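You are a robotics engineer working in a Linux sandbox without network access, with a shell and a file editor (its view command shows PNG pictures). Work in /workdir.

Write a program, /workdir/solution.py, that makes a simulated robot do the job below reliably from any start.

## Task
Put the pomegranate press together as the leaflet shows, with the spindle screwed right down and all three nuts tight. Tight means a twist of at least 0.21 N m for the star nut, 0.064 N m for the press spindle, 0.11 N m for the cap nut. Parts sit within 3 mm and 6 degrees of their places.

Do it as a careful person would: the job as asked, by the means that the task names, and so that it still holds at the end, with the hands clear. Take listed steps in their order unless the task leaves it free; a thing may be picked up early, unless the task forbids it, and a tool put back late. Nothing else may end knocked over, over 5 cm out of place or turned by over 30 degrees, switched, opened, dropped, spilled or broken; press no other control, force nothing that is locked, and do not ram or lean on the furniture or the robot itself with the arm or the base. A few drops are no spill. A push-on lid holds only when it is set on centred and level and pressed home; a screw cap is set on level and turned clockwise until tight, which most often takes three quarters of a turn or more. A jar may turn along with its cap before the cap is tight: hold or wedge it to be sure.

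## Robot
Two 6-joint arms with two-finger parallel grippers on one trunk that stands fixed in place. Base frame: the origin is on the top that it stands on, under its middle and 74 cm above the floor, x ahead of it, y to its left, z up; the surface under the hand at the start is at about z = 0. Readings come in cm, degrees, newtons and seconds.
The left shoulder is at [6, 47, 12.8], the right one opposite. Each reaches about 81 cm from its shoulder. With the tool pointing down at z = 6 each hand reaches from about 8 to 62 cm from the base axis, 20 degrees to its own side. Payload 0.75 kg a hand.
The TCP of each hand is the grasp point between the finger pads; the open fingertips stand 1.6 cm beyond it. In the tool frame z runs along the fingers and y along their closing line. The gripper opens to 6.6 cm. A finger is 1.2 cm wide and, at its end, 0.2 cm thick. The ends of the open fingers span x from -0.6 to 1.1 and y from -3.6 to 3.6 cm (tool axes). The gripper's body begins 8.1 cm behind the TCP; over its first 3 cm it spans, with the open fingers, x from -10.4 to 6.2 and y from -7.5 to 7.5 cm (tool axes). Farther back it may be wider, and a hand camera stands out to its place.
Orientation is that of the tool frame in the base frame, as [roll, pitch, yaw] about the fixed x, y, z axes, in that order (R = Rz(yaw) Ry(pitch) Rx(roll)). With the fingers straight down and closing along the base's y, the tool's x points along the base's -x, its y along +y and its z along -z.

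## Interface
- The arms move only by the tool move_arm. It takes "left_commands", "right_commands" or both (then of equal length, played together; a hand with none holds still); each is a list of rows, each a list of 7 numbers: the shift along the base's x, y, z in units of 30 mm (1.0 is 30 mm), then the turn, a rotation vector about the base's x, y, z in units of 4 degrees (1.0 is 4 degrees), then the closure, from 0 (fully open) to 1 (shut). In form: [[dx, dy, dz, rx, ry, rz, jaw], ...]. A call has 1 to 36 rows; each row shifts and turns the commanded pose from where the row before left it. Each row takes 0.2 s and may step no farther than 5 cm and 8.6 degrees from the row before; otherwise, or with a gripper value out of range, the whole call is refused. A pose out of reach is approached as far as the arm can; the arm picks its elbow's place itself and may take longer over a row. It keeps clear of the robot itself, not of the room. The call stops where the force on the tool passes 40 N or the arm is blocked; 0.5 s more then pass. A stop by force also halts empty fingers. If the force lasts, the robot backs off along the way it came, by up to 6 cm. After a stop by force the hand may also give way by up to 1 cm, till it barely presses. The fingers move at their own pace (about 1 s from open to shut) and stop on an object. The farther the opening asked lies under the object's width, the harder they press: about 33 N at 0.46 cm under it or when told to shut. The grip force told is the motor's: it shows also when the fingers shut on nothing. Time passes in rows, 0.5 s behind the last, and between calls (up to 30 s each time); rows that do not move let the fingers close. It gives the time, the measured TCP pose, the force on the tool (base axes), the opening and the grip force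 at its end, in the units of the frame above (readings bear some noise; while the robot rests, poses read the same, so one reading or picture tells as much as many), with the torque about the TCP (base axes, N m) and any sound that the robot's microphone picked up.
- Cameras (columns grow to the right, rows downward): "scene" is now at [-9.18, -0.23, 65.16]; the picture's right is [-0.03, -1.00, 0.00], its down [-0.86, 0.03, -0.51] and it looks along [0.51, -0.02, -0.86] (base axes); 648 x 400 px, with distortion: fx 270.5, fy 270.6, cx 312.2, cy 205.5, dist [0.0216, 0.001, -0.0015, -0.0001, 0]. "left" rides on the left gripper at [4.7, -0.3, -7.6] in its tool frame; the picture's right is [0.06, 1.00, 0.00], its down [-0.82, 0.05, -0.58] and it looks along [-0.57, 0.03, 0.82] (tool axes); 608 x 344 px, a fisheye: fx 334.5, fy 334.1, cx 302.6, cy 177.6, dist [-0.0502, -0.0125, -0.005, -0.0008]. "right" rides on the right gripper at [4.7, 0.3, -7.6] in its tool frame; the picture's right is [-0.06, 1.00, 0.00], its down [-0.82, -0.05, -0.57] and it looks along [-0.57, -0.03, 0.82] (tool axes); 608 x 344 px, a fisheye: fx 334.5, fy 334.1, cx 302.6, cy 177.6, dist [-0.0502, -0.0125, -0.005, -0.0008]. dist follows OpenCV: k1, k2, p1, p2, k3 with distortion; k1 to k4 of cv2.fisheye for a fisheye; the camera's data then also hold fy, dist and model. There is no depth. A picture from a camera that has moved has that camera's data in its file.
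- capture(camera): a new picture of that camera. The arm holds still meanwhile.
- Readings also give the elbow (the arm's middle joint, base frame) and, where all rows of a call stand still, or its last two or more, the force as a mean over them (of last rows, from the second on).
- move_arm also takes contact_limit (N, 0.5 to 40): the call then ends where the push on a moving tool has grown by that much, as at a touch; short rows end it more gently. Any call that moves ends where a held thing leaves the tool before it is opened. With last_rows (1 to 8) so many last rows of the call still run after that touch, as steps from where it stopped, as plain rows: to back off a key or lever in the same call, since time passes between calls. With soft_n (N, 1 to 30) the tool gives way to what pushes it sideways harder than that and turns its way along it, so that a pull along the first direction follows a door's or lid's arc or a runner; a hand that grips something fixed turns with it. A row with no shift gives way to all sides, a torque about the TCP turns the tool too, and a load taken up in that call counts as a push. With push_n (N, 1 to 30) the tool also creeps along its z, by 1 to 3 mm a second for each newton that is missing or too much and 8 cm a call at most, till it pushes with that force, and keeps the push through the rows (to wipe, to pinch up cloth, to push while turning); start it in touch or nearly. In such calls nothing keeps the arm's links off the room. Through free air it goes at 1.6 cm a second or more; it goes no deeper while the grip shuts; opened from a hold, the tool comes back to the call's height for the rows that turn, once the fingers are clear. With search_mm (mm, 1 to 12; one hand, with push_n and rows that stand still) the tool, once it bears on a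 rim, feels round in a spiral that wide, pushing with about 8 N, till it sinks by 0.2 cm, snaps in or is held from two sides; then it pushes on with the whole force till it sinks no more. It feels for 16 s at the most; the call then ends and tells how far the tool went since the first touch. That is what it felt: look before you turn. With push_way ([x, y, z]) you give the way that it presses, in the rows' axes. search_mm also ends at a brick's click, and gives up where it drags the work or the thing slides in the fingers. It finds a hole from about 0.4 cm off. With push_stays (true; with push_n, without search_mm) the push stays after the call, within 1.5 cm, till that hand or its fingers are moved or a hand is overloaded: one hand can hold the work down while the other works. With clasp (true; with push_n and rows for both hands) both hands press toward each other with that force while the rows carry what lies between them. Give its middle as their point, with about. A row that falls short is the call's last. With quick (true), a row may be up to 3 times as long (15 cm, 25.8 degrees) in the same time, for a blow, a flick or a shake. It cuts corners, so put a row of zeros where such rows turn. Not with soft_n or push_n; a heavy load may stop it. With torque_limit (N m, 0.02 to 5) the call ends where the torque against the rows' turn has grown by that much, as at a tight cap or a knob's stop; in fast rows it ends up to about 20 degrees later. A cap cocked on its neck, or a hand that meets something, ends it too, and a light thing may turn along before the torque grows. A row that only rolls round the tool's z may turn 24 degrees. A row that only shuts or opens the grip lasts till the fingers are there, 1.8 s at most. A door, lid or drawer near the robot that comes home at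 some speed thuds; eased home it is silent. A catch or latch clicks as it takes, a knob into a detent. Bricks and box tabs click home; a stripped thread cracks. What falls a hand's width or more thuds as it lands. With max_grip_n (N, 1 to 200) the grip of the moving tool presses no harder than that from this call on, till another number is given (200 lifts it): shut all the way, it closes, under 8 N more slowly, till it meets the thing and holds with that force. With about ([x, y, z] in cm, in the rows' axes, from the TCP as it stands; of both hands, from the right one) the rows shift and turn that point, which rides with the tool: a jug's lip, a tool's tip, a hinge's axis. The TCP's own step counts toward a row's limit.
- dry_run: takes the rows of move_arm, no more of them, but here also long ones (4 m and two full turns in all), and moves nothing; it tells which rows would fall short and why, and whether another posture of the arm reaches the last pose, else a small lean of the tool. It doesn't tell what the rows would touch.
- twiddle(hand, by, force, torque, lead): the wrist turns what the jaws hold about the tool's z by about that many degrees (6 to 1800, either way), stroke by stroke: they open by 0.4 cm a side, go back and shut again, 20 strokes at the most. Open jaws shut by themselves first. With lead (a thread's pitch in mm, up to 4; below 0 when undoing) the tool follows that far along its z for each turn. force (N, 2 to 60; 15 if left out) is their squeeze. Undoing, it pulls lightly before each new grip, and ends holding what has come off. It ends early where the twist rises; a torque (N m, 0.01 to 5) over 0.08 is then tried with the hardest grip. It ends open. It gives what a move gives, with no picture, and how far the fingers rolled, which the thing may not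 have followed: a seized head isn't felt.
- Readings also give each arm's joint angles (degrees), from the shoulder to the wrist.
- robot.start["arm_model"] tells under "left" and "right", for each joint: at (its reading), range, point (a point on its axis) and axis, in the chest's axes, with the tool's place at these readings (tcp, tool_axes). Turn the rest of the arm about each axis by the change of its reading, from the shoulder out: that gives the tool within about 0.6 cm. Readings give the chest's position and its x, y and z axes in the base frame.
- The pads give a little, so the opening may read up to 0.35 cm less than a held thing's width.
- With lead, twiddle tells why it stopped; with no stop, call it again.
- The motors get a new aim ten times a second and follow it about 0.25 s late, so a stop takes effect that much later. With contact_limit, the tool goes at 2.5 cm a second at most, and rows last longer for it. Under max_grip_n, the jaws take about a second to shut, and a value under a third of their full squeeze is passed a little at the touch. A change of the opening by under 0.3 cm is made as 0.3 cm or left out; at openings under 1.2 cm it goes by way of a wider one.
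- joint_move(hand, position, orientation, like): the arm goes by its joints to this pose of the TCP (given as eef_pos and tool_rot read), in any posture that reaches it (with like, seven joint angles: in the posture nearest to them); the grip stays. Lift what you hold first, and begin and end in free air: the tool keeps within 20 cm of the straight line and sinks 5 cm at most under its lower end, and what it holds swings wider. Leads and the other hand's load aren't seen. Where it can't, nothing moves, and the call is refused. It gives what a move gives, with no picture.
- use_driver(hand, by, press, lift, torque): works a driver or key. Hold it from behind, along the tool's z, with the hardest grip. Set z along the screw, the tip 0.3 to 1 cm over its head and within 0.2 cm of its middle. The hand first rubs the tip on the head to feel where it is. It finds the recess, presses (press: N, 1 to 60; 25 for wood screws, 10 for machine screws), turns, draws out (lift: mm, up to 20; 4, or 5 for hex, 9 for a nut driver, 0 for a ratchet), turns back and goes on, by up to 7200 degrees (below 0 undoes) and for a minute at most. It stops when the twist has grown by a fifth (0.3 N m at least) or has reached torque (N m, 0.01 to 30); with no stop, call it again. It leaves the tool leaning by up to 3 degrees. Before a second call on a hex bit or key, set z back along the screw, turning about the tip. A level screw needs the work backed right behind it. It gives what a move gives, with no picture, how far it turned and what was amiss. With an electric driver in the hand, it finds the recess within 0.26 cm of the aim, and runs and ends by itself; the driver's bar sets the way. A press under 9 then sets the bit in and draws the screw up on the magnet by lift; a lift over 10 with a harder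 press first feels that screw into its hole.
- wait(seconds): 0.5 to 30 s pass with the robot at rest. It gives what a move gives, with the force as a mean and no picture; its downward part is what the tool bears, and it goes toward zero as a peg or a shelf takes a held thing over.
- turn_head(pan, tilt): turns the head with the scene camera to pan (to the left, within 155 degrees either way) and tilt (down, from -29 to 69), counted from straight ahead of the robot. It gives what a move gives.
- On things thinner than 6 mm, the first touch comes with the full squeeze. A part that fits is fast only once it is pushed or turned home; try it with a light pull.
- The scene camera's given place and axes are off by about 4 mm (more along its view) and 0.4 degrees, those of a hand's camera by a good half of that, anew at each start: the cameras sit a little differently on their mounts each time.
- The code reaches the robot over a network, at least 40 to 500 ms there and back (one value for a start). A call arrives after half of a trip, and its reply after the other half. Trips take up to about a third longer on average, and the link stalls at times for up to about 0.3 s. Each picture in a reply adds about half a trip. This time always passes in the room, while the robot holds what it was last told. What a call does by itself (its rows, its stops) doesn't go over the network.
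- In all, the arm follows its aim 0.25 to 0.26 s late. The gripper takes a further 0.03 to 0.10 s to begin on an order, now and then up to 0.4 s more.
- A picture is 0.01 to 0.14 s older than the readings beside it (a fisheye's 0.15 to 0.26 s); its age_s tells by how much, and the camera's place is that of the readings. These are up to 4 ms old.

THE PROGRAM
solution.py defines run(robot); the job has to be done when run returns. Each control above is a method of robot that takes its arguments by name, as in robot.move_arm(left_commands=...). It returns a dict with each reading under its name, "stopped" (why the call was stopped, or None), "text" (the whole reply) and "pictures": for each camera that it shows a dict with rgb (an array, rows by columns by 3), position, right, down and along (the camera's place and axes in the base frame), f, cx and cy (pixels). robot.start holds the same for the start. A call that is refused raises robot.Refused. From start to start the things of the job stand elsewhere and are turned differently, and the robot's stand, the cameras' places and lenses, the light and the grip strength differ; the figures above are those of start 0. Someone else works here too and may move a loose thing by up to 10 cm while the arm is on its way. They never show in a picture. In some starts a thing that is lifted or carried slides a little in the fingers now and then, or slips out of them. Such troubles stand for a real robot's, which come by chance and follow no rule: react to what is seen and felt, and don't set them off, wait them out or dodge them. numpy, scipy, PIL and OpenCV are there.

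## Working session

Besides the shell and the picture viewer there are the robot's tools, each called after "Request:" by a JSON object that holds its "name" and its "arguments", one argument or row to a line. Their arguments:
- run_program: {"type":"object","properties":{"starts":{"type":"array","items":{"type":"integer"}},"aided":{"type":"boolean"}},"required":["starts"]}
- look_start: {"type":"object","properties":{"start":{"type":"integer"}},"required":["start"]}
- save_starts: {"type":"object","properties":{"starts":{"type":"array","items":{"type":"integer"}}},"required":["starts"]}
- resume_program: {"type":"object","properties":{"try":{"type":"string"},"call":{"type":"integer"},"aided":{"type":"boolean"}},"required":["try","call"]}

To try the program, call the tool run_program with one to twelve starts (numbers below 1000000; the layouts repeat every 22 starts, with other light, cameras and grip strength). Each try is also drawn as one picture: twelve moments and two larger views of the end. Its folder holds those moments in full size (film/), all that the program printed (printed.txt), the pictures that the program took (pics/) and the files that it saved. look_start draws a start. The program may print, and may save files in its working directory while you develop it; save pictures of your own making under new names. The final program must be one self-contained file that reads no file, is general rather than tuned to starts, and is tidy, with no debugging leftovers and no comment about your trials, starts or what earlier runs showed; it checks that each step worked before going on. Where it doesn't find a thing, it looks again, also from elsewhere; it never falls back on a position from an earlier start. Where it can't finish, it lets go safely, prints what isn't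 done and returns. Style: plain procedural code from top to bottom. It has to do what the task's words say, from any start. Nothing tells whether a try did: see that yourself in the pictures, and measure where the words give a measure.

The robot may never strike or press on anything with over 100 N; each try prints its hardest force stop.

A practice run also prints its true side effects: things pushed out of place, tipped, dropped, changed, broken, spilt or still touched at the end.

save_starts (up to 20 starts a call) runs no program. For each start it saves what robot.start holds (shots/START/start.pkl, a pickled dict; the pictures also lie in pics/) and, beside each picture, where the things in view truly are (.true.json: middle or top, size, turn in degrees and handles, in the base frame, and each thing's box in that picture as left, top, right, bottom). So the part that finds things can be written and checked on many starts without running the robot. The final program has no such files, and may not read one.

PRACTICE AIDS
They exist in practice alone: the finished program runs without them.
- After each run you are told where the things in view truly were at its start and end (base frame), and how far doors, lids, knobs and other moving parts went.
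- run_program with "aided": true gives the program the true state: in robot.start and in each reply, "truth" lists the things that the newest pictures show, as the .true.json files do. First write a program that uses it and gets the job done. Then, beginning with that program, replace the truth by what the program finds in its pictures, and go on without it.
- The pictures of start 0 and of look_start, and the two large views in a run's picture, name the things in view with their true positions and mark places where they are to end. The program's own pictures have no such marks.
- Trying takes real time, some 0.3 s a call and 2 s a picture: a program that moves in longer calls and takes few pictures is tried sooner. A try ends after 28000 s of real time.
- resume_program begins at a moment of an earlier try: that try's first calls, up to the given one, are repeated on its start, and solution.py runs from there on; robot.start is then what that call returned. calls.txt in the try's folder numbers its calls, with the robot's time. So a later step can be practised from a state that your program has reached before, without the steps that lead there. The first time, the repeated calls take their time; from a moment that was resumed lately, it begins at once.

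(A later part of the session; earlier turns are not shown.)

```bash
cd /workdir; ls; wc -l src/*; cat src/k_put.py
```

```text
both.sh
build.py
calls.py
dv.py
e1.py
e10.py
e11.py
e12.py
e13.py
e14.py
e15.py
e16.py
e17.py
e2.py
e3.py
e4.py
e5.py
e6.py
e7.py
e8.py
e9.py
ed.py
ed1.py
fits
fm.py
ghost.py
hm.py
hm2.py
lg.py
lu.sh
lu0.py
lu1.py
lu2.py
m1.py
m2.py
m3.py
m4.py
mont.py
mt.py
mv.py
old
p1.py
p2.py
p3.py
p4.py
p44.py
p45.py
p46.py
p47.py
p5.py
p6.py
pics
plot.py
q1.py
q10.py
q11.py
q12.py
q13.py
q14.py
q15.py
q16.py
q17.py
q18.py
q19.py
q2.py
q20.py
q21.py
q22.py
q23.py
q24.py
q25.py
q26.py
q27.py
q28.py
q3.py
q30.py
q31.py
q32.py
q33.py
q34.py
q35.py
q36.py
q37.py
q38.py
q39.py
q4.py
q40.py
q41.py
q42.py
q43.py
q44.py
q45.py
q46.py
q47.py
q48.py
q49.py
q5.py
q50.py
q51.py
q52.py
q53.py
q54.py
q55.py
q56.py
q57.py
q58.py
q59.py
q6.py
q60.py
q61.py
q62.py
q63.py
q64.py
q65.py
q7.py
q8.py
q9.py
rp.py
runs
shots
solution.py
sp0.py
sp1.py
sp2.py
sp3.py
sp4.py
sp5.py
sp6.py
sp7.py
src
st.py
stack.py
start0
t1.py
t2.py
t3.py
t4.py
t5.py
t6.py
t7.py
t_base.py
t_err.py
t_err2.py
t_fing.py
t_lag.py
t_p1.py
t_p2.py
t_parts.py
t_plan.py
tip.pkl
tk.py
top.py
tr.py
v
z1.py
z10.py
z11.py
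z12.py
z13.py
z14.py
z2.py
z3.py
z4.py
z5.py
z6.py
z7.py
z8.py
z9.py
      0 src/__pycache__
    152 src/a_geo.py
    117 src/b_solid.py
     67 src/c_arm.py
    154 src/d_fit.py
    175 src/e_parts.py
    167 src/f_room.py
    232 src/g_move.py
    164 src/h_look.py
    490 src/i_find.py
    251 src/j_take.py
    443 src/k_put.py
    200 src/l_move.py
    194 src/m_run.py
     89 src/x_bot.py
     93 src/x_cal.py
     12 src/x_cam.py
     46 src/x_dev.py
     33 src/x_kin.py
     97 src/x_tail.py
     33 src/x_view.py
   3209 total
from j_take import *
# ---------------------------------------------------------------- putting parts on

GOOD_MATCH, POOR_MATCH = 0.3, 0.15
WITH_PLAY = ("cup", "catcher", "disc", "basket", "plunger")
HIDES_BASE = ("pan", "bar", "spindle")
HELD_TURNS = {"pan": (0, -3.5, 3.5), "basket": (0, -3.5, 3.5), "grip": (0, -7, 7, 15), "spindle": (0, -22, 22, 45)}
EASILY_TIPPED = ("pan", "plunger", "washer", "star", "spindle")
WIDER_SWINGS = (0.22, 0.33, 0.45)
AIMS = [(0, 0, 0), (0, 0, 0)] + [(*xy, 0.8 * (-1) ** k) for k, xy in enumerate(circle(0.19, 6)[[0, 3, 2, 5, 4, 1]])]


def measure_held(arm, view, touched=False, solids=()):
    """Fits the held part to a picture. It may sit as before, or have drooped, slid or swung between the pads."""
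    thing, hold, solids = arm.load, arm.load.parent, list(solids)
    start, found, thin, flips = hold.T, [], thing.spec.width < 1, touched and thing.kind == "washer"
    spread = np.array((0.15, 0.12, 0.2, 2, 3, 5) if thin else (0.12, 0.08, 0.2, 1, 3 if flips else 0.7, 20))
    turns = HELD_TURNS.get(thing.kind, (0,))

    def weigh(weight, T, turns):
        for turn, (reaches, leeway) in itertools.product(turns, (((2, 2), 0.15), ((6, 3, 2), 0.5))):
            hold.prior, hold.T, hold.sigma = T @ spin(turn), T @ spin(turn), spread * leeway
            fit([(view, [thing], solids)], reaches)
            match = agreement(view, [thing], solids)
            found.append((match * weight * np.exp(-norm(as_six(inv(T) @ hold.T) / spread) ** 2 / 16), match, hold.T))

    droops = np.array([2.5, 5] * thin) * -np.sign(thing.T[1, 3])
    nods = range(-60, 61, 10) if flips else (4, -4, 9, -9, 15, -15) * (thin or touched)
    guesses = [(1, start)] + [(0.95, start @ pose(R=rot((droop, 0, 0)))) for droop in droops]
    guesses += [(0.8, start @ pose(UP * slid)) for slid in (-0.3, -0.6, -0.9, 0.3, 0.6, 0.9)]
    guesses += [(0.7 if flips else 0.75, start @ nod(swing)) for swing in nods]
    for weight, T in guesses:
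        weigh(weight, T, turns)
        if best_of(found)[1] > 0.85 * max(thing.held_match, GOOD_MATCH) and not flips:
            break
    for swing in (0, -12, 12, -25, 25):
        if best_of(found)[1] < 0.24:
            hold.prior, hold.T, hold.sigma = start @ nod(swing), start @ nod(swing), np.array((0.4, 0.1, 0.4, 3, 3, 8))
            match = search(view, hold, [thing], solids, 1.0, turns)
            found.append((match * (0.5 if swing else 0.65), match, hold.T))
    worth, match, T = best_of(found)
    for turn in (-9, -6, -3, 3, 6, 9) * (thing.kind == "pan"):
        weigh(0.96 * worth / max(match, 0.01), T @ thing.T @ spin(turn) @ inv(thing.T), (0,))
    _, match, hold.T = best_of(found)
    hold.sigma = np.zeros(6)
    draw(view, [thing], solids, f'{thing.name} {match:.2f}')  #DBG
    print('   held', round(match, 2), len(found), as_six(inv(start) @ hold.T))  #DBG
    return match


def aim_view(view, thing):
    """For a part with one guide, the edges near that guide count most."""
    one_guide = thing is not None and not is_keyed(thing)
    view.focus = apply(thing.holder.T, (*thing.seat[:2], thing.spec.entry)) if one_guide else None


def play_of(part):
    """By how much a part may be off its place on the base."""
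    sideways = 0.12 if part.kind in WITH_PLAY else 0.05
    return sideways, sideways, 0.05, 0, 0, 0.5 * is_keyed(part)


def measure_base(job, arm, view, radius):
    """Fits the base, with the parts on it, to a picture. Where it fits badly, it may have been pushed aside."""
    base, found = job.things["base"], []
    start = flat(*base.T[:2, 3], 0, yaw_of(base.T))
    if radius < 0.3:
        tries = [(radius, (0,), 0.5, 1)]
    else:
        tries = [(radius, range(-6, 7, 3), 3, 1), (3.0, range(-18, 19, 3), 6, 0.85)]
    aim_view(view, arm.load)
    for reach, turns, turn, weight in tries:
        parts = [frame(part.T, play_of(part), base, part.shape) for part in with_parts(job, base)[1:]]
        base.prior = base.T = start
        base.sigma = np.array([reach, reach, 0.12, 0.25, 0.25, turn])
        match = search(view, base, [base] + parts, [arm.load] if arm.load else [], reach, turns)
        found.append((match * weight * (weight == 1 or match > GOOD_MATCH), match, base.T))
        if match > GOOD_MATCH or tilt_of(world(view.camera)) < 125:
            break
    _, match, base.T = best_of(found)
    base.sigma, view.focus = np.zeros(6), None
    return match


def lined_up(arm, aim=(0, 0, 0)):
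    """The tool's pose that has the held part on its seat, with the least turn from how it is now."""
    thing = arm.load
    return thing.holder.T @ flat(*np.add(thing.seat, (*aim[:2], 0)), turn_on_seat(thing) + aim[2]) @ inv(in_hand(arm))


def height_over(arm, T):
    """How far the held part is above the place that it has with the tool at T."""
    return -miss(arm, T, in_hand(arm)[:3, 3])[2]


def wiggle(job, arm, start, end, radius, twist=0.0):
    """Goes from one pose to another close by while the wrist swings the held part round in a rosette."""
    point, t = in_hand(arm)[:3, 3], np.linspace(0, 1, 64 if radius > 0.2 else 18 if arm.load.kind == "pan" else 32)
    swing, angle = radius * np.sin(np.pi * t) ** 0.7, 0.74 * np.arange(len(t))
    offsets = np.c_[swing * np.cos(angle), swing * np.sin(angle), twist * np.sin(4 * np.pi * t)]
    J = np.array([-miss(arm, hand_pose(arm), point, arm.q + 0.1 * np.eye(6)[j])[[0, 1, 5]] for j in (3, 4, 5)]).T / 0.1
    path = arm.q + np.linspace(fine_step(arm, start, point), fine_step(arm, end, point), len(t))
    path[:, 3:] += np.clip(np.linalg.solve(J, offsets.T).T, -20, 20)
    follow(job, arm, list(path), free=False)


def lower(job, arm, T, height, swings, enough=0.0):
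    """Lowers the held part to a height over its place, swinging it where it catches. False if it stays caught."""
    for radius in swings:
        if radius:
            twist = 7 * radius * (arm.load.kind in ("pan", "bar", "grip"))
            wiggle(job, arm, raised(T, height_over(arm, T) - 0.05), raised(T, height), radius, twist)
        else:
            slide(job, arm, raised(T, height), 0.4, free=False)
        print('   down', round(height, 2), radius, round(height_over(arm, T), 2), miss(arm, T, in_hand(arm)[:3, 3])[:2], job.reply[arm.side + '_force'])  #DBG
        if height_over(arm, T) < max(enough, max(height, -0.05) + (0.33 if 0 < radius < 0.2 else 0.45)):
            return True
    return False


def carry_over(job, arm, wrist=None):
    """Brings the held part over its seat, if asked with the wrist's roll near some angle."""
    thing = arm.load
    choices = [(score - (0 if wrist is None else abs(motor_angles(arm, T)[5] - wrist) / 60), T)
               for score, T in seat_choices(job, arm, thing, inv(in_hand(arm))) if score > -0.2]
    room = surroundings(job, arm)
    for _, T in sorted(choices, key=lambda choice: -choice[0])[:6]:
        if plan(arm, room, raised(T, thing.hover), 0.9):
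            return travel(job, arm, raised(T, thing.hover))
    raise Trouble(f"the {thing.name} can't be brought to its place")


def look_past_load(job, arm, view):
    """A picture from a little aside, where more of the base and its parts show beside the held part."""
    here, room = hand_pose(arm), surroundings(job, arm)
    bodies = [job.things["bar"]] * 3 * job.things["bar"].done + with_parts(job, arm.load.holder)
    bodies = [body for body in bodies if body.kind not in WITH_PLAY]
    choices = []
    for shift in lattice((-12, 12), (-12, 12), (-6 * arm.load.lying, 0), 3):
        if ease(arm, room, [shifted(here, shift)]) > 1.8:
            moved = [frame(shifted(world(body), -shift), shape=body.shape) for body in bodies]
            shown = sum(len(visible_edges(view, body, [arm.load]).index) for body in moved)
            choices.append((np.log(shown + 20) - 0.025 * norm(shift), shifted(here, shift)))
    if choices:
        approach(job, arm, best_of(choices)[1])
    return hand_view(job, arm)


def line_up(job, arm, aim, touched):
    """Brings the held part just over its guide, off by the aim (x, y, turn). Gives the tool's pose at the seat."""
    thing = arm.load
    view = hand_view(job, arm)
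    if measure_held(arm, view, touched) < POOR_MATCH or tilt_of(world(thing)) > 28:
        raise Trouble(f"the {thing.name} does not sit in the fingers as it should")
    base = 0 if thing.kind in HIDES_BASE else measure_base(job, arm, view, 0.8)
    for _ in range(2):
        if base < 0.2:
            view = look_past_load(job, arm, view)
            base = measure_base(job, arm, view, 0.8)
    print('  line up', round(base, 2), as_six(thing.parent.T))  #DBG
    if base < 0.2:
        raise Trouble(f"the place of the {thing.name} is not seen as it should be")
    if norm(miss(arm, lined_up(arm))[:2]) > 1:
        approach(job, arm, raised(lined_up(arm), thing.hover))
    slide(job, arm, raised(lined_up(arm), thing.depth + 0.6), 0.5)
    view = hand_view(job, arm)
    thing.held_match = measure_held(arm, view)
    if not is_keyed(thing):
        measure_base(job, arm, view, 0.25)
    debug_truth(job, arm)  #DBG
    T = lined_up(arm, aim)
    settle(job, arm, raised(T, thing.depth + 0.3), in_hand(arm)[:3, 3])
    return T


def stages(thing, down_to):
    """Heights over the seat by which the part is lowered, each with the swing that eases it past an edge there."""
    last, steps = down_to - (0.12 if thing.kind in WITH_PLAY else 0.3), [(thing.depth - 0.7, 0.13)]
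    if thing.spec.entry == ROD_TOP:
        steps += [(THREAD_END + 0.3 - thing.seat[2], 0), (THREAD_END - 0.6 - thing.seat[2], 0.16)]
    steps += [(height, 0) for height in np.arange(steps[-1][0] - 1.6, last + 0.5, -1.6)]
    steps = [step for step in steps if step[0] > last + 0.05]
    return steps + [(last, 0 if steps else 0.13)]


def is_threaded(job, arm):
    """A part that has missed its guide tips or slides between the pads instead of going down."""
    thing = arm.load
    match = measure_held(arm, hand_view(job, arm), True, with_parts(job, thing.holder))
    T = inv(thing.holder.T) @ world(thing)
    ends = apply(T, [(x * is_keyed(thing), 0, 0) for x in RODS])[:, 2]
    print('   threaded', round(match, 2), ends - thing.spec.entry, round(tilt_of(T), 1), truly(job, thing))  #DBG
    sunk = thing.spec.entry - ends.max() > (0.45 if thing.kind == "washer" else 0.25)
    level = tilt_of(T) < (5 if is_keyed(thing) else 25 if thing.kind == "washer" else 9)
    return sunk and level and match > 0.4 * thing.held_match and arm.gap > 0.8 * arm.load_gap


def go_down(job, arm, T, down_to):
    """Lowers the part from just over its guide. False if it has missed the guide or stays caught."""
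    thing = arm.load
    for count, (height, swing) in enumerate(stages(thing, down_to)):
        if count:
            wider = WIDER_SWINGS[:1] if thing.kind == "washer" else WIDER_SWINGS
        else:
            wider = () if thing.kind in EASILY_TIPPED else WIDER_SWINGS[:2]
        if not lower(job, arm, T, height, (swing, *wider), 0 if count else (down_to + thing.depth) / 2):
            return False
        if count < 2 and thing.kind in HIDES_BASE + ("washer", "star") and not is_threaded(job, arm):
            return False
    return True


def enter(job, arm, down_to):
    """Threads the held part onto its guide and lowers it to this height over its seat. Gives the seated pose."""
    thing = arm.load
    for attempt, aim in enumerate(AIMS):
        T = line_up(job, arm, aim, attempt > 0)
        if go_down(job, arm, T, down_to):
            return T
        rise(job, arm, thing.hover - height_over(arm, T))
    raise Trouble(f"the {thing.name} does not go into its place")


def centre_on_seat(job, arm, T):
    """Holds a part that has play on its seat just over the middle of that play."""
    point = in_hand(arm)[:3, 3]
    slide(job, arm, raised(T, min(height_over(arm, T), 0.3) + 0.2))
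    view = hand_view(job, arm)
    measure_held(arm, view, solids=with_parts(job, arm.load.holder))
    measure_base(job, arm, view, 0.25)
    debug_truth(job, arm)  #DBG
    goal = shifted(T, (apply(lined_up(arm), point) - apply(T, point)) * (1, 1, 0))
    settle(job, arm, raised(goal, height_over(arm, T)), point, 0.04)
    print('   centred', miss(arm, goal, point), (goal - T)[:2, 3])  #DBG


def twist_of(job, arm):
    """The torque against turning clockwise."""
    return -float(np.dot(job.reply[arm.side + "_ft_torque"], hand_pose(arm)[:3, 2]))


def find_square(job, arm):
    """Lowers the grip onto the spindle's square and turns it there till it drops over it."""
    T = enter(job, arm, 1.5)
    slide(job, arm, raised(T, 0.6), 0.4, free=False)
    top = max(height_over(arm, T), 1.15)
    for _ in range(27):
        if height_over(arm, T) < top - 0.3 or twist_of(job, arm) > 0.16:
            break
        before, T = T, T @ in_hand(arm) @ spin(-7) @ inv(in_hand(arm))
        wiggle(job, arm, raised(before, top - 0.6), raised(T, top - 0.7), 0.11)
        print('   keying', round(top, 2), round(height_over(arm, T), 2), round(miss(arm, T)[5], 1), round(twist_of(job, arm), 2))  #DBG
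    if not lower(job, arm, lined_up(arm) @ spin(-1), -0.3, (0, *WIDER_SWINGS)):
        raise Trouble("the grip does not go over the square")
    return T


def let_go(job, arm, thing):
    set_gap(job, arm, min(thing.spec.opening, thing.spec.width + 1.4))
    rise(job, arm, 3)


def plunger_offset(job, arm, plunger):
    """How far the plunger's top face is off the press's axis, as seen from above. Zero where that is not clear."""
    base, top = plunger.holder, apply(world(plunger), PLUNGER_TOP.corners.mean(0))
    bring_camera(job, arm, top, 15, tool_pose(top, bearing(top - SHOULDER[arm.side]), -30))
    view, face = hand_view(job, arm), frame(pose(plunger.seat), (0.25, 0.25, 0.02, 0, 0, 0), base, PLUNGER_TOP)
    clear = measure_base(job, arm, view, 0.4) > GOOD_MATCH and search(view, face, [face], [], 0.45) > 0.2
    print('  plunger off', clear, face.T[:2, 3], round(tilt_of(world(view.camera))), truly(job, plunger))  #DBG
    return base.T[:3, :2] @ face.T[:2, 3] * clear


def centre_plunger(job, arm, plunger, T, point):
    """The plunger has the basket's play as well as its own. If need be, the tool takes it again at T and shifts it."""
    for _ in range(3):
        offset = plunger_offset(job, arm, plunger)
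        if not 0.13 < norm(offset) < 0.5:
            break
        approach(job, arm, raised(T, 3))
        slide(job, arm, T, 0.5)
        settle(job, arm, T, plunger.spec.pinch, 0.04)
        close_on(job, arm, plunger, plunger.spec, plunger.spec.force)
        T = shifted(T, -offset)
        settle(job, arm, raised(T, 0.15), point, 0.04)
        let_go(job, arm, plunger)


def put_on(job, arm):
    """Puts the held part on the base and lets go of it."""
    thing = arm.load
    if thing.kind == "grip":
        carry_over(job, arm, wrist=-60)
        T = find_square(job, arm)
    else:
        carry_over(job, arm)
        T = enter(job, arm, thing.spec.slack)
    if thing.kind in WITH_PLAY:
        centre_on_seat(job, arm, T)
    else:
        relax(job, arm)
    T, point, arm.load = hand_pose(arm), in_hand(arm)[:3, 3], None
    put_on_seat(thing)
    let_go(job, arm, thing)
    if thing.kind == "plunger":
        centre_plunger(job, arm, thing, T, point)


def shows_plunger(view, plunger, others):
    """The plunger's edges are faint, but its black is easily told from the white disc under it."""
    points = apply(world(plunger), np.c_[np.r_[circle(0.5, 8), circle(1.8, 16)], [5.8] * 8 + [0.45] * 16])
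    pixels = pixels_of(view, points)
    pixels = pixels[shows(view, pixels) & unhidden(view, points, others + [plunger])]
    return len(pixels) > 3 and np.median(sample(tints(view), pixels)[:, 0]) < -0.7


def measure_seated(job, arm, thing):
    """Fits the base and a part on it to a new picture. Gives the part's match and its pose on the base."""
    view, found = hand_view(job, arm), []
    thing.parent = None
    if measure_base(job, arm, view, 0.4) > POOR_MATCH:
        for height in (0, 0.6, 1.2):
            body = frame(raised(flat(*thing.seat, yaw_of(thing.T)), height), parent=thing.holder, shape=thing.shape)
            body.name = thing.name  #DBG
            body.sigma = np.array([0.1, 0.1, 0.4, 1, 1, 0 if thing.kind in ROUND else 10])
            others = [other for other in with_parts(job, thing.holder) if other is not thing]
            match = search(view, body, [body], others, 0.4, ANY_TURN.get(thing.kind, (0,)))
            if thing.kind == "plunger":
                match += 0.1 if shows_plunger(view, body, others) else -0.1
            found.append((match * (1 if height <= thing.spec.slack else 0.8), body.T))
    thing.parent = thing.holder
    print('  seated', *[f'{m:.2f}@{T[2, 3] - thing.seat[2]:.2f}' for m, T in found], best_of(found + [(0, thing.T)])[1][:2, 3] - thing.seat[:2], truly(job, thing))  #DBG
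    return best_of(found + [(0, thing.T)])


def check_seated(job, arm, thing):
    """Makes sure, if need be from several sides, that the part is on its seat. If not, it counts as loose again."""
    looks, turn = [], yaw_of(thing.T)
    for side in (None, 0, 70, -70):
        if side is not None:
            middle = middle_of(thing.shape, world(thing))
            bring_camera(job, arm, middle, 18, tool_pose(middle, bearing(middle - SHOULDER[arm.side]) + side))
        match, T = measure_seated(job, arm, thing)
        height = T[2, 3] - thing.seat[2]
        in_place = -0.6 < height < thing.spec.slack + 0.55 and tilt_of(T) < 4
        in_place &= norm(T[:2, 3] - thing.seat[:2]) < 0.45 and not (is_keyed(thing) and abs(wrap(yaw_of(T) - turn)) > 5)
        looks.append((match, T))
        if in_place and match > 0.23:
            thing.T = flat(*thing.seat, turn if is_keyed(thing) else yaw_of(T))
            thing.T = raised(thing.T, max(height, 0) * (thing.kind in THREADS))
            return
    match, T = best_of(looks)
    thing.T, thing.parent, thing.seen = thing.holder.T @ T, None, match > 0.22
    thing.measured, thing.fallen, thing.done = thing.seen, may_lie_askew(thing) and not thing.seen, False
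    raise Trouble(f"the {thing.name} is not on its seat")


# ---------------------------------------------------------------- screwing

STROKE = 150.0
THREADS = {"star": Record(tight=0.21, height=2.15), "spindle": Record(tight=0.064, height=6.15),
           "cap": Record(tight=0.11, height=2.15)}


def upright_over(arm, thing, xy):
    """The tool's pose for turning a screwed part whose axis is at xy on the base."""
    point = (*xy, thing.seat[2] + THREADS[thing.kind].height)
    poses = [thing.holder.T @ tool_pose(point, azimuth) for azimuth in (90, -90)]
    poses = [(-abs(q[5]), T) for T in poses for q in [motor_angles(arm, T)] if within_limits(q)]
    if not poses:
        raise Trouble(f"the {thing.name} is out of reach")
    return best_of(poses)[1]


def straddle(job, arm, thing):
    """Puts the open fingers round a screwed part, on its axis. Gives its height over its seat and the tool's pose."""
    set_gap(job, arm, thing.spec.width + 1.5)
    approach(job, arm, raised(upright_over(arm, thing, thing.seat[:2]), 3.5))
    if not arm.aim_known:
        regain_aim(job, arm)
    heights = []
    for height in (1.0, 0.0):
        match, T = measure_seated(job, arm, thing)
        trusted = match > 0.2 and norm(T[:2, 3] - thing.seat[:2]) < 0.35
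        goal = raised(upright_over(arm, thing, T[:2, 3] if trusted else thing.seat[:2]), height)
        slide(job, arm, goal, 0.5)
        settle(job, arm, goal, (0, 0, 0.7), 0.05 + 0.1 * height)
        heights += [T[2, 3] - thing.seat[2]] * bool(trusted)
    relax(job, arm)
    return min(heights, default=0.0), goal


def run_down(job, arm, thing, goal):
    """Turns the part in long strokes till it meets its seat. The light grip slips there before the base can turn."""
    spec = thing.spec
    for _ in range(11):
        roll(job, arm, -STROKE - arm.q[5])
        drift = miss(arm, goal)[:3]
        if norm(drift) > 0.3:
            settle(job, arm, shifted(hand_pose(arm), drift), tolerance=0.08)
            relax(job, arm)
            print('   drift', drift, miss(arm, goal)[:3])  #DBG
        close_on(job, arm, thing, spec, 15 / spec.width)
        free = roll(job, arm, STROKE - arm.q[5], torque_limit=0.06)
        print('   stroke', round(arm.q[5]), arm.gap, round(twist_of(job, arm), 2), job.reply[arm.side + '_force'], job.reply[arm.side + '_finger_force'])  #DBG
        set_gap(job, arm, spec.width + 1.1)
        if not free:
            break


def tighten(job, arm, thing, wanted):
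    """Turns on in small steps with a hard grip, bearing down so that the base stays put. Gives the twist reached."""
    close_on(job, arm, thing, thing.spec, 200)
    follow(job, arm, [motor_angles(arm, raised(hand_pose(arm), -0.5))], free=False)
    twists, reached = [0.0, 0.0], 0.0
    for step in range(16):
        roll(job, arm, 3)
        twists.append(twist_of(job, arm))
        reached = max(reached, np.mean(twists[-3:]))
        if reached >= wanted or (step > 8 and reached < 0.08):
            break
    print('   tighten', round(reached, 2), np.array(twists[2:]), arm.gap, job.reply[arm.side + '_force'], job.reply[arm.side + '_finger_force'])  #DBG
    relax(job, arm)
    set_gap(job, arm, thing.spec.width + 1.5)
    return reached


def screw_down(job, arm, thing):
    """Screws a part that rests on its thread right down. The twist aimed at allows for the wrist's own friction."""
    tight, twist, snug = THREADS[thing.kind].tight, 0.0, False
    for _ in range(10):
        height, goal = straddle(job, arm, thing)
        snug = snug and height < 0.4
        if snug:
            twist = tighten(job, arm, thing, tight + 0.1)
        else:
            run_down(job, arm, thing, goal)
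        rise(job, arm, 3.5)
        snug = not snug or twist > 0.1
        if twist > tight + 0.075:
            thing.T = flat(*thing.seat, yaw_of(thing.T))
            measure_seated(job, arm, thing)  #DBG
            return
    raise Trouble(f"the {thing.name} does not get tight")wc: src/__pycache__: Is a directory
```

```bash
cd /workdir; cat src/m_run.py; cat src/l_move.py
```

```text
from l_move import *
# ---------------------------------------------------------------- the job

STEPS = ["cup", "catcher", "pan", "disc", "basket", "plunger", "tube 1", "tube 2", "bar", "washer 1", "washer 2",
         "star 1", "star 2", "spindle", "grip", "cap"]
IN_THE_WAY = {"cup": ("pan", "catcher"), "catcher": ("pan",)}


def new_thing(name, holder):
    kind = name.split()[0]
    thing = frame(flat(100, 0), shape=SHAPES[kind])
    vars(thing).update(name=name, kind=kind, number=int(name.endswith("2")), holder=holder, seen=False, measured=False,
                       racked=kind in ("tube", "washer"), fallen=False, hemmed_in=0.0, not_at=[], failed=[], done=False)
    return thing


def new_job(robot):
    base = new_thing("base", None)
    things = {"base": base, **{name: new_thing(name, base) for name in ["leaflet", "rack"] + STEPS}}
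    return Record(robot=robot, reply=robot.start, arms={side: new_arm(robot.start, side) for side in SHOULDER},
                  things=things, clutter=[(35, 0, 70, ROD_TOP)], head_shift=np.zeros(3), edge=0.0, wall=66.0,
                  wood={camera: wood_tints(picture) for camera, picture in robot.start["pictures"].items()})


def look_round(job):
    """Takes both arms out of the way and finds what is on the table."""
    for arm in job.arms.values():
        park(job, arm)
    for pan in (-30, 20, 0):
        if pan == 0 or not all(job.things[kind].seen for kind in LARGE):
            survey(job, head_view(job, pan))
    print('  survey', job.scores, [name for name, thing in job.things.items() if not thing.seen])  #DBG


def align_head(job, first):
    """Corrects the head's camera, which saw the base at this pose, by the arm's measure of it. Gives a new view."""
    base = job.things["base"]
    park(job, job.arms["right"])
    view, measured, base.T = head_view(job), base.T, first
    follow_base(job, view, 11, range(-24, 25, 6))
    print('  head again', (base.T - first)[:2, 3], (measured - base.T)[:2, 3])  #DBG
    if norm((base.T - first)[:2, 3]) > 1:
        raise Trouble("the base has been moved")
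    shift, base.T = (measured - base.T)[:3, 3] * (1, 1, 0), measured
    job.head_shift += shift
    for other in [view.camera] + [thing for thing in job.things.values() if thing is not base and thing.seen]:
        other.T = shifted(other.T, shift)
    return view


def get_ready(job):
    """Finds everything, and calibrates the right arm and the head's camera on the base."""
    base, right = job.things["base"], job.arms["right"]
    for arm in job.arms.values():
        if not arm.aim_known:
            regain_aim(job, arm)
        park(job, arm)
    survey(job, head_view(job))
    if not all(job.things[kind].seen for kind in ("base", "leaflet", "rack")):
        look_round(job)
    if not base.seen:
        raise Trouble("the base is not to be seen")
    print('  survey', job.scores, [name for name, thing in job.things.items() if not thing.seen])  #DBG
    calibrate_mount(job, right)
    first = base.T
    calibrate_arm(job, right, base, 7)
    view = align_head(job, first)
    sweep(job, [job.things[name] for name in STEPS], 5)
    park(job, job.arms["left"])
    map_clutter(job, view)


def find(job, thing):
    """Looks for a part that has not been seen yet, or was not where it had been. If in vain, it may have tipped."""
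    if thing.kind != "spindle":
        look_round(job)
    sweep(job, [thing], 28)
    if not thing.seen:
        thing.not_at.clear()
        thing.fallen = thing.kind != "spindle" and not thing.fallen
        raise Trouble(f"the {thing.name} is not to be found")
    look_round(job)


def move_aside(job, thing, score):
    """Takes the part to a place on the table where the right hand gets a better hold of it, if there is one."""
    right, left = job.arms["right"], job.arms["left"]
    park(job, right)
    giver = left if thing.T[1, 3] > -10 else right
    if not giver.calibrated:
        calibrate_mount(job, giver)
        base, place = thing.holder, thing.holder.T
        plain = not (thing.lying or thing.fallen or thing.kind == "washer") and thing.T[2, 3] < 0.5
        calibrate_arm(job, giver, thing if plain else base, 5)
        base.T = place
    better, way = choose_handover(job, giver, thing, thing.spec)
    if thing.kind == "spindle" or (thing.kind in SECOND_HOLDS and better <= 0):
        better, way = best_of([(better, way), choose_handover(job, giver, thing, SECOND_HOLDS[thing.kind])])
    print('  handover', giver.side, round(better, 2), way and (way[0].width, way[2][:2, 3]))  #DBG
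    if better > max(score, 0):
        spec, T, place = way
        take(job, giver, thing, spec, T)
        set_down(job, giver, place)
        set_goal(thing)
        park(job, left)


def fetch(job, arm, thing):
    """Gets the part into the hand, so that it can be put on its seat."""
    if not thing.seen:
        find(job, thing)
    if thing.fallen:
        examine(job, thing)
    set_goal(thing)
    job.clutter = [post for post in job.clutter if norm(post[:2] - middle_of(thing.shape, thing.T)[:2]) > 5]
    score, T = choose_grasp(job, arm, thing, thing.T)
    print('  grasp', round(score, 2))  #DBG
    if score < 0.6:
        move_aside(job, thing, score)
        score, T = choose_grasp(job, arm, thing, thing.T)
    if score <= 0:
        raise no_hold(thing)
    take(job, arm, thing, thing.spec, T)


def take_off(job, arm, thing):
    """Takes a part that is in the way off the base again, and stands it on the table."""
    thing.T, thing.parent, thing.measured, thing.done = world(thing), None, True, False
    fetch(job, arm, thing)
    free_hands(job)


def left_over(job):
    return [job.things[name] for name in STEPS if not job.things[name].done]


def fit_next_part(job):
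    """Goes on with the first part that is not fitted, from wherever it is now: on the table or on its seat."""
    arm, thing = job.arms["right"], left_over(job)[0]
    draw_base_near(job, arm)
    if is_loose(thing):
        if thing.kind == "catcher" and thing.fallen:
            check_seated(job, arm, job.things["cup"])
        for other in [job.things[name] for name in IN_THE_WAY.get(thing.kind, ())]:
            if other.seen and world(other)[2, 3] > 1:
                take_off(job, arm, other)
        fetch(job, arm, thing)
        put_on(job, arm)
    check_seated(job, arm, thing)
    if thing.kind == "pan":
        check_seated(job, arm, job.things["catcher"])
    if thing.kind in THREADS:
        screw_down(job, arm, thing)
    thing.done = True


def free_hands(job):
    """Stands whatever is still held on the table, and takes the hands away."""
    for arm in job.arms.values():
        if arm.load is not None:
            put_aside(job, arm)
        elif arm.jaw == 1:
            set_gap(job, arm, min(arm.gap + 1.2, FULL_GAP))
        if clearance(surroundings(job, arm), hand_pose(arm)) < 0.5:
            rise(job, arm, 3.5)
        park(job, arm)


def keep_trying(job, step):
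    """Does a step, and after trouble begins it afresh. False if it does not work."""
    for attempt in range(10):
        try:
            if attempt:
                free_hands(job)
                look_round(job)
            step(job)
            return True
        except Trouble as trouble:
            print(f"Trouble: {trouble}.")
            debug_trouble(job, *left_over(job)[:1])  #DBG
    return False


def run(robot):
    job = new_job(robot)
    if keep_trying(job, get_ready):
        mark(job, 'ready')  #DBG
        for _ in range(len(STEPS) + 6):
            if not left_over(job) or not keep_trying(job, fit_next_part):
                break
            mark(job, [name for name in STEPS if job.things[name].done][-1])  #DBG
    keep_trying(job, free_hands)
    missing = ", ".join(thing.name for thing in left_over(job))
    print(f"Not fitted: {missing}." if missing else "The press is put together.")
from k_put import *
# ---------------------------------------------------------------- moving things on the table


def free_places(job, things, places, margin):
    """Those of the places (moves of the things) that keep this far from all else, with the room that is left."""
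    others = [other for other in job.things.values() if other.seen and not any(other is thing for thing in things)
              and not any(other is arm.load for arm in job.arms.values())]
    posts = np.array(ROBOT_POSTS + job.clutter + [post for other in others for post in posts_of(other)])
    own = np.array([post for thing in things for post in posts_of(thing)])
    found = []
    for move in places:
        xy = apply(move, own[:, :3] * (1, 1, 0))[:, :2]
        gap = (norm(xy[:, None] - posts[:, :2]) - posts[:, 2] - own[:, 2:3]).min()
        gap = min(gap, (xy[:, 1] - own[:, 2]).min() - job.edge)
        if gap > margin:
            found.append((gap, move))
    return found


def strain(T, arms):
    """How far a place is from the distance at which each of these arms works best."""
    return max(abs(norm((T[:3, 3] - SHOULDER[arm.side])[:2]) - 36) - 3 * (arm.side == "left") for arm in arms)


def table_places(job, thing, arms):
    """Free places on the table for the part, those that suit these arms best first."""
    rest = LOOKS[thing.kind].rest if thing.lying else np.eye(4)
    model = frame(rest, shape=thing.shape)
    turns = range(0, 360, 30) if tilt_of(rest) > 45 or is_keyed(thing) else (0,)
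    moves = [flat(x, y, 0, turn) for x in np.arange(10, 46, 1.5) for y in np.arange(-48, 19, 1.5) for turn in turns]
    thing.seen = False
    places = free_places(job, [model], [move for move in moves if strain(move, arms) < 30], 1.0)
    thing.seen = True
    places.sort(key=lambda place: strain(place[1], arms) - 2.5 * min(place[0], 4))
    places = [move @ rest for _, move in places]
    return places[:12] + places[12:300:7]


def put_grasp(thing, grasp):
    """A washer is let go with the fingertips on the table, however it sits between them."""
    spec = PARTS["loose washer"]
    return grasp_pose(spec, spec.grips[0], 0) if thing.kind == "washer" else grasp


def put_choice(job, arm, thing, grasp, place):
    """The best way to stand the part at a place with this grasp: (ease, the part's pose)."""
    room, grasp = surroundings(job, arm, [thing], thing.spec.opening, load=False), put_grasp(thing, grasp)
    poses = [place @ spin(turn) for turn in range(0, 360, 360 if is_keyed(thing) else 15 if thing.lying else 30)]
    floor = -0.5 if arm.load is thing else 0.0
    return best_of([(ease(arm, room, [raised(T @ grasp, h) for h in (0, 3, 7)], floor), T) for T in poses])


def can_carry(job, arm, thing, grasp, place):
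    """Whether the arm, with the part in this grasp, has a free way to just over the place."""
    room = surroundings(job, arm, [thing], thing.spec.width, load=False)
    room.hand = np.r_[room.hand, load_balls(thing, inv(grasp))]
    return plan(arm, room, raised(place @ put_grasp(thing, grasp), 4), 1.2) is not None


def leans_to_move(thing):
    """Leans of the tool against the part's axis. One that has tipped over is taken so that it can be stood up."""
    if thing.lying and tilt_of(LOOKS[thing.kind].rest) > 45:
        return 90, -90, 70, -70, 110, -110, 130, -130, 50, -50
    if tilt_of(thing.T) > 25:
        return [sign * (tilt_of(thing.T) / 2 + more) for more in (0, 6, -6, 14, -14) for sign in (1, -1)]
    return 0, 10, 20, -10, 30, -20, 40, -30


def choose_handover(job, giver, thing, spec):
    """A pose for the giver to take the part, and a place on the table from which the right arm can put it on."""
    taker, leans = job.arms["right"], leans_to_move(thing)
    picks = [(*best_of(pick_choices(job, giver, thing, spec, grasp_pose(spec, grip, lean), thing.T)), rank)
             for rank, lean in enumerate(leans) for grip in spec.grips]
    picks = sorted([(score * 0.9 ** rank, T) for score, T, rank in picks if score > 0], key=lambda pick: -pick[0])[:12]
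    choices = []
    for place in table_places(job, thing, [giver, taker]) if picks else []:
        ways = [(min(score, put), T, there) for score, T in picks
                for put, there in [put_choice(job, giver, thing, inv(thing.T) @ T, place)]]
        score, T, there = best_of(ways)
        if score > 0:
            score = min(score, choose_grasp(job, taker, thing, there)[0])
            better = score > max(best_of(choices)[0], 0) and can_carry(job, giver, thing, inv(thing.T) @ T, there)
            choices.append((score if better else -9, (spec, T, there)))
            if best_of(choices)[0] > 2.2 - 0.05 * len(choices):
                break
    return best_of(choices)


def put_pose(arm, place):
    return place @ put_grasp(arm.load, inv(in_hand(arm)))


def set_down(job, arm, place):
    """Stands the held part on the table at this pose and lets go of it."""
    thing = arm.load
    travel(job, arm, raised(put_pose(arm, place), 4))
    measure_held(arm, hand_view(job, arm), True)
    goal = put_pose(arm, place)
    settle(job, arm, raised(goal, 1.2), tolerance=0.3)
    slide(job, arm, raised(goal, -0.35), 0.3, free=False)
    relax(job, arm)
    thing.T, thing.parent, arm.load = shifted(place, (world(thing) - place)[:3, 3] * (1, 1, 0)), None, None
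    set_gap(job, arm, min(thing.spec.opening, arm.gap + 2))
    rise(job, arm, 3)


def put_aside(job, arm):
    """Puts the held part down on some free place: as it should stand if that can be done, else as it is held."""
    rise(job, arm, 3)
    thing, grasp = arm.load, inv(in_hand(arm))
    places = table_places(job, thing, [arm])
    for place in places + [resting(thing.shape, world(thing), place[:2, 3]) for place in places]:
        score, place = put_choice(job, arm, thing, grasp, place)
        if score > 1 and can_carry(job, arm, thing, grasp, place):
            return set_down(job, arm, place)
    raise Trouble(f"there is no place to put the {thing.name} down")


def base_strain(T):
    """By how much a base at T is too far off for the right arm to screw its parts on."""
    away = norm(apply(T, [(RODS[0], 0, 0), (RODS[1], 0, 0), (0, 0, 0)])[:, :2] - SHOULDER["right"][:2])
    return (away - (51.5, 51.5, 48.5)).max()


def towed(T, rod, pull):
    """The pose of a base at T once it is drawn by a rod. It swings round behind that rod like a trailer."""
    for step in [pull / 6] * 6:
        hitch = apply(T, (rod, 0, 0))
        lever = hitch - apply(T, (0, -2.5, 0))
        turn = np.degrees(np.cross(lever, step)[2] / (lever @ lever + 56)) if rod else 0
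        T = pose(hitch + step) @ spin(turn) @ pose(-hitch) @ T
    return T


def drag_grasps(job):
    """The opening and, for each rod, the holds that slide the base. The bar, once it is on, counts as rod 0."""
    if is_loose(job.things["bar"]):
        ways = list(itertools.product(((9.5, 35), (9.5, -35), (11, 20), (13, 0)), range(0, 360, 15)))
        return 3.2, {rod: [grasp_pose(PARTS["tube"], (rod, 0, z, azimuth), lean) for (z, lean), azimuth in ways]
                     for rod in RODS}
    ways = itertools.product((0, -3.9, 3.9), (0, 180), (0, 15, -15, 30, -30))
    return 5.2, {0: [grasp_pose(PARTS["bar"], (x, 0, 17.0, azimuth), lean) for x, azimuth, lean in ways]}


def clear_above(T):
    return raised(T, max(22 - T[2, 3], 6))


def choose_drag(job, arm):
    """An opening, a rod, a pose for the tool on it, and a pull that brings the base within easy reach; or None."""
    base, drags = job.things["base"], []
    opening, grasps = drag_grasps(job)
    for rod, pull in itertools.product(grasps, lattice((-14, 6), (-14, 6), (0, 0), 1)):
        goal = towed(base.T, rod, pull)
        if base_strain(goal) < 0:
            for gap, move in free_places(job, with_parts(job, base), [goal @ inv(base.T)], 0.3):
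                cost = norm((goal - base.T)[:3, 3]) + abs(yaw_of(move)) / 6 + 4 * max(base_strain(goal), -1)
                drags.append((cost - min(gap, 2.5), rod, pull, move))
    room = surroundings(job, arm, [job.things["bar"]] * (0 in grasps), opening)
    far = surroundings(job, arm, with_parts(job, base), opening)
    for _, rod, pull, move in sorted(drags, key=lambda drag: drag[0])[:25]:
        choices = []
        for T in base.T @ grasps[rod]:
            score, end = ease(arm, room, [T, raised(T, 4), clear_above(T)]), shifted(T, pull)
            if score > 0 and ease(arm, far, [end]) > 0 and clearance(room, inv(move) @ end) > 0.3:
                choices.append((score + abs(T[:3, 1] @ unit(pull)) - 0.2 * T[2, 3], T))
        if choices:
            return opening, rod, best_of(choices)[1], pull
    return None


def draw_base_near(job, arm):
    """Slides the base nearer if it stands too far off and there is room for that."""
    base = job.things["base"]
    for _ in range(3):
        drag = base_strain(base.T) > 0 and choose_drag(job, arm)
        if not drag:
            return
        opening, rod, T, pull = drag
        grasp = inv(base.T) @ T
        set_gap(job, arm, opening)
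        travel(job, arm, clear_above(T))
        if measure_base(job, arm, hand_view(job, arm), 0.7) < POOR_MATCH:
            raise Trouble("the base is not where it was seen")
        T = base.T @ grasp
        slide(job, arm, T, 0.6)
        settle(job, arm, T, tolerance=0.15)
        set_gap(job, arm, 0)
        slide(job, arm, shifted(T, pull + 0.5 * unit(pull)), 0.2)
        relax(job, arm)
        print('  dragged', rod, pull, as_six(base.T)[[0, 1, 5]], end=' ')  #DBG
        base.T = towed(base.T, rod, (hand_pose(arm) - T)[:3, 3] * (1, 1, 0))
        set_gap(job, arm, opening)
        rise(job, arm, (clear_above(T) - T)[2, 3])
        print(as_six(base.T)[[0, 1, 5]], end=' ')  #DBG
        match = follow_base(job, hand_view(job, arm), 2.5, range(-20, 21, 4))
        print(round(match, 2), as_six(base.T)[[0, 1, 5]], base_strain(base.T))  #DBG
        if match < 0.25:
            raise Trouble("the base is not where it was drawn")
```

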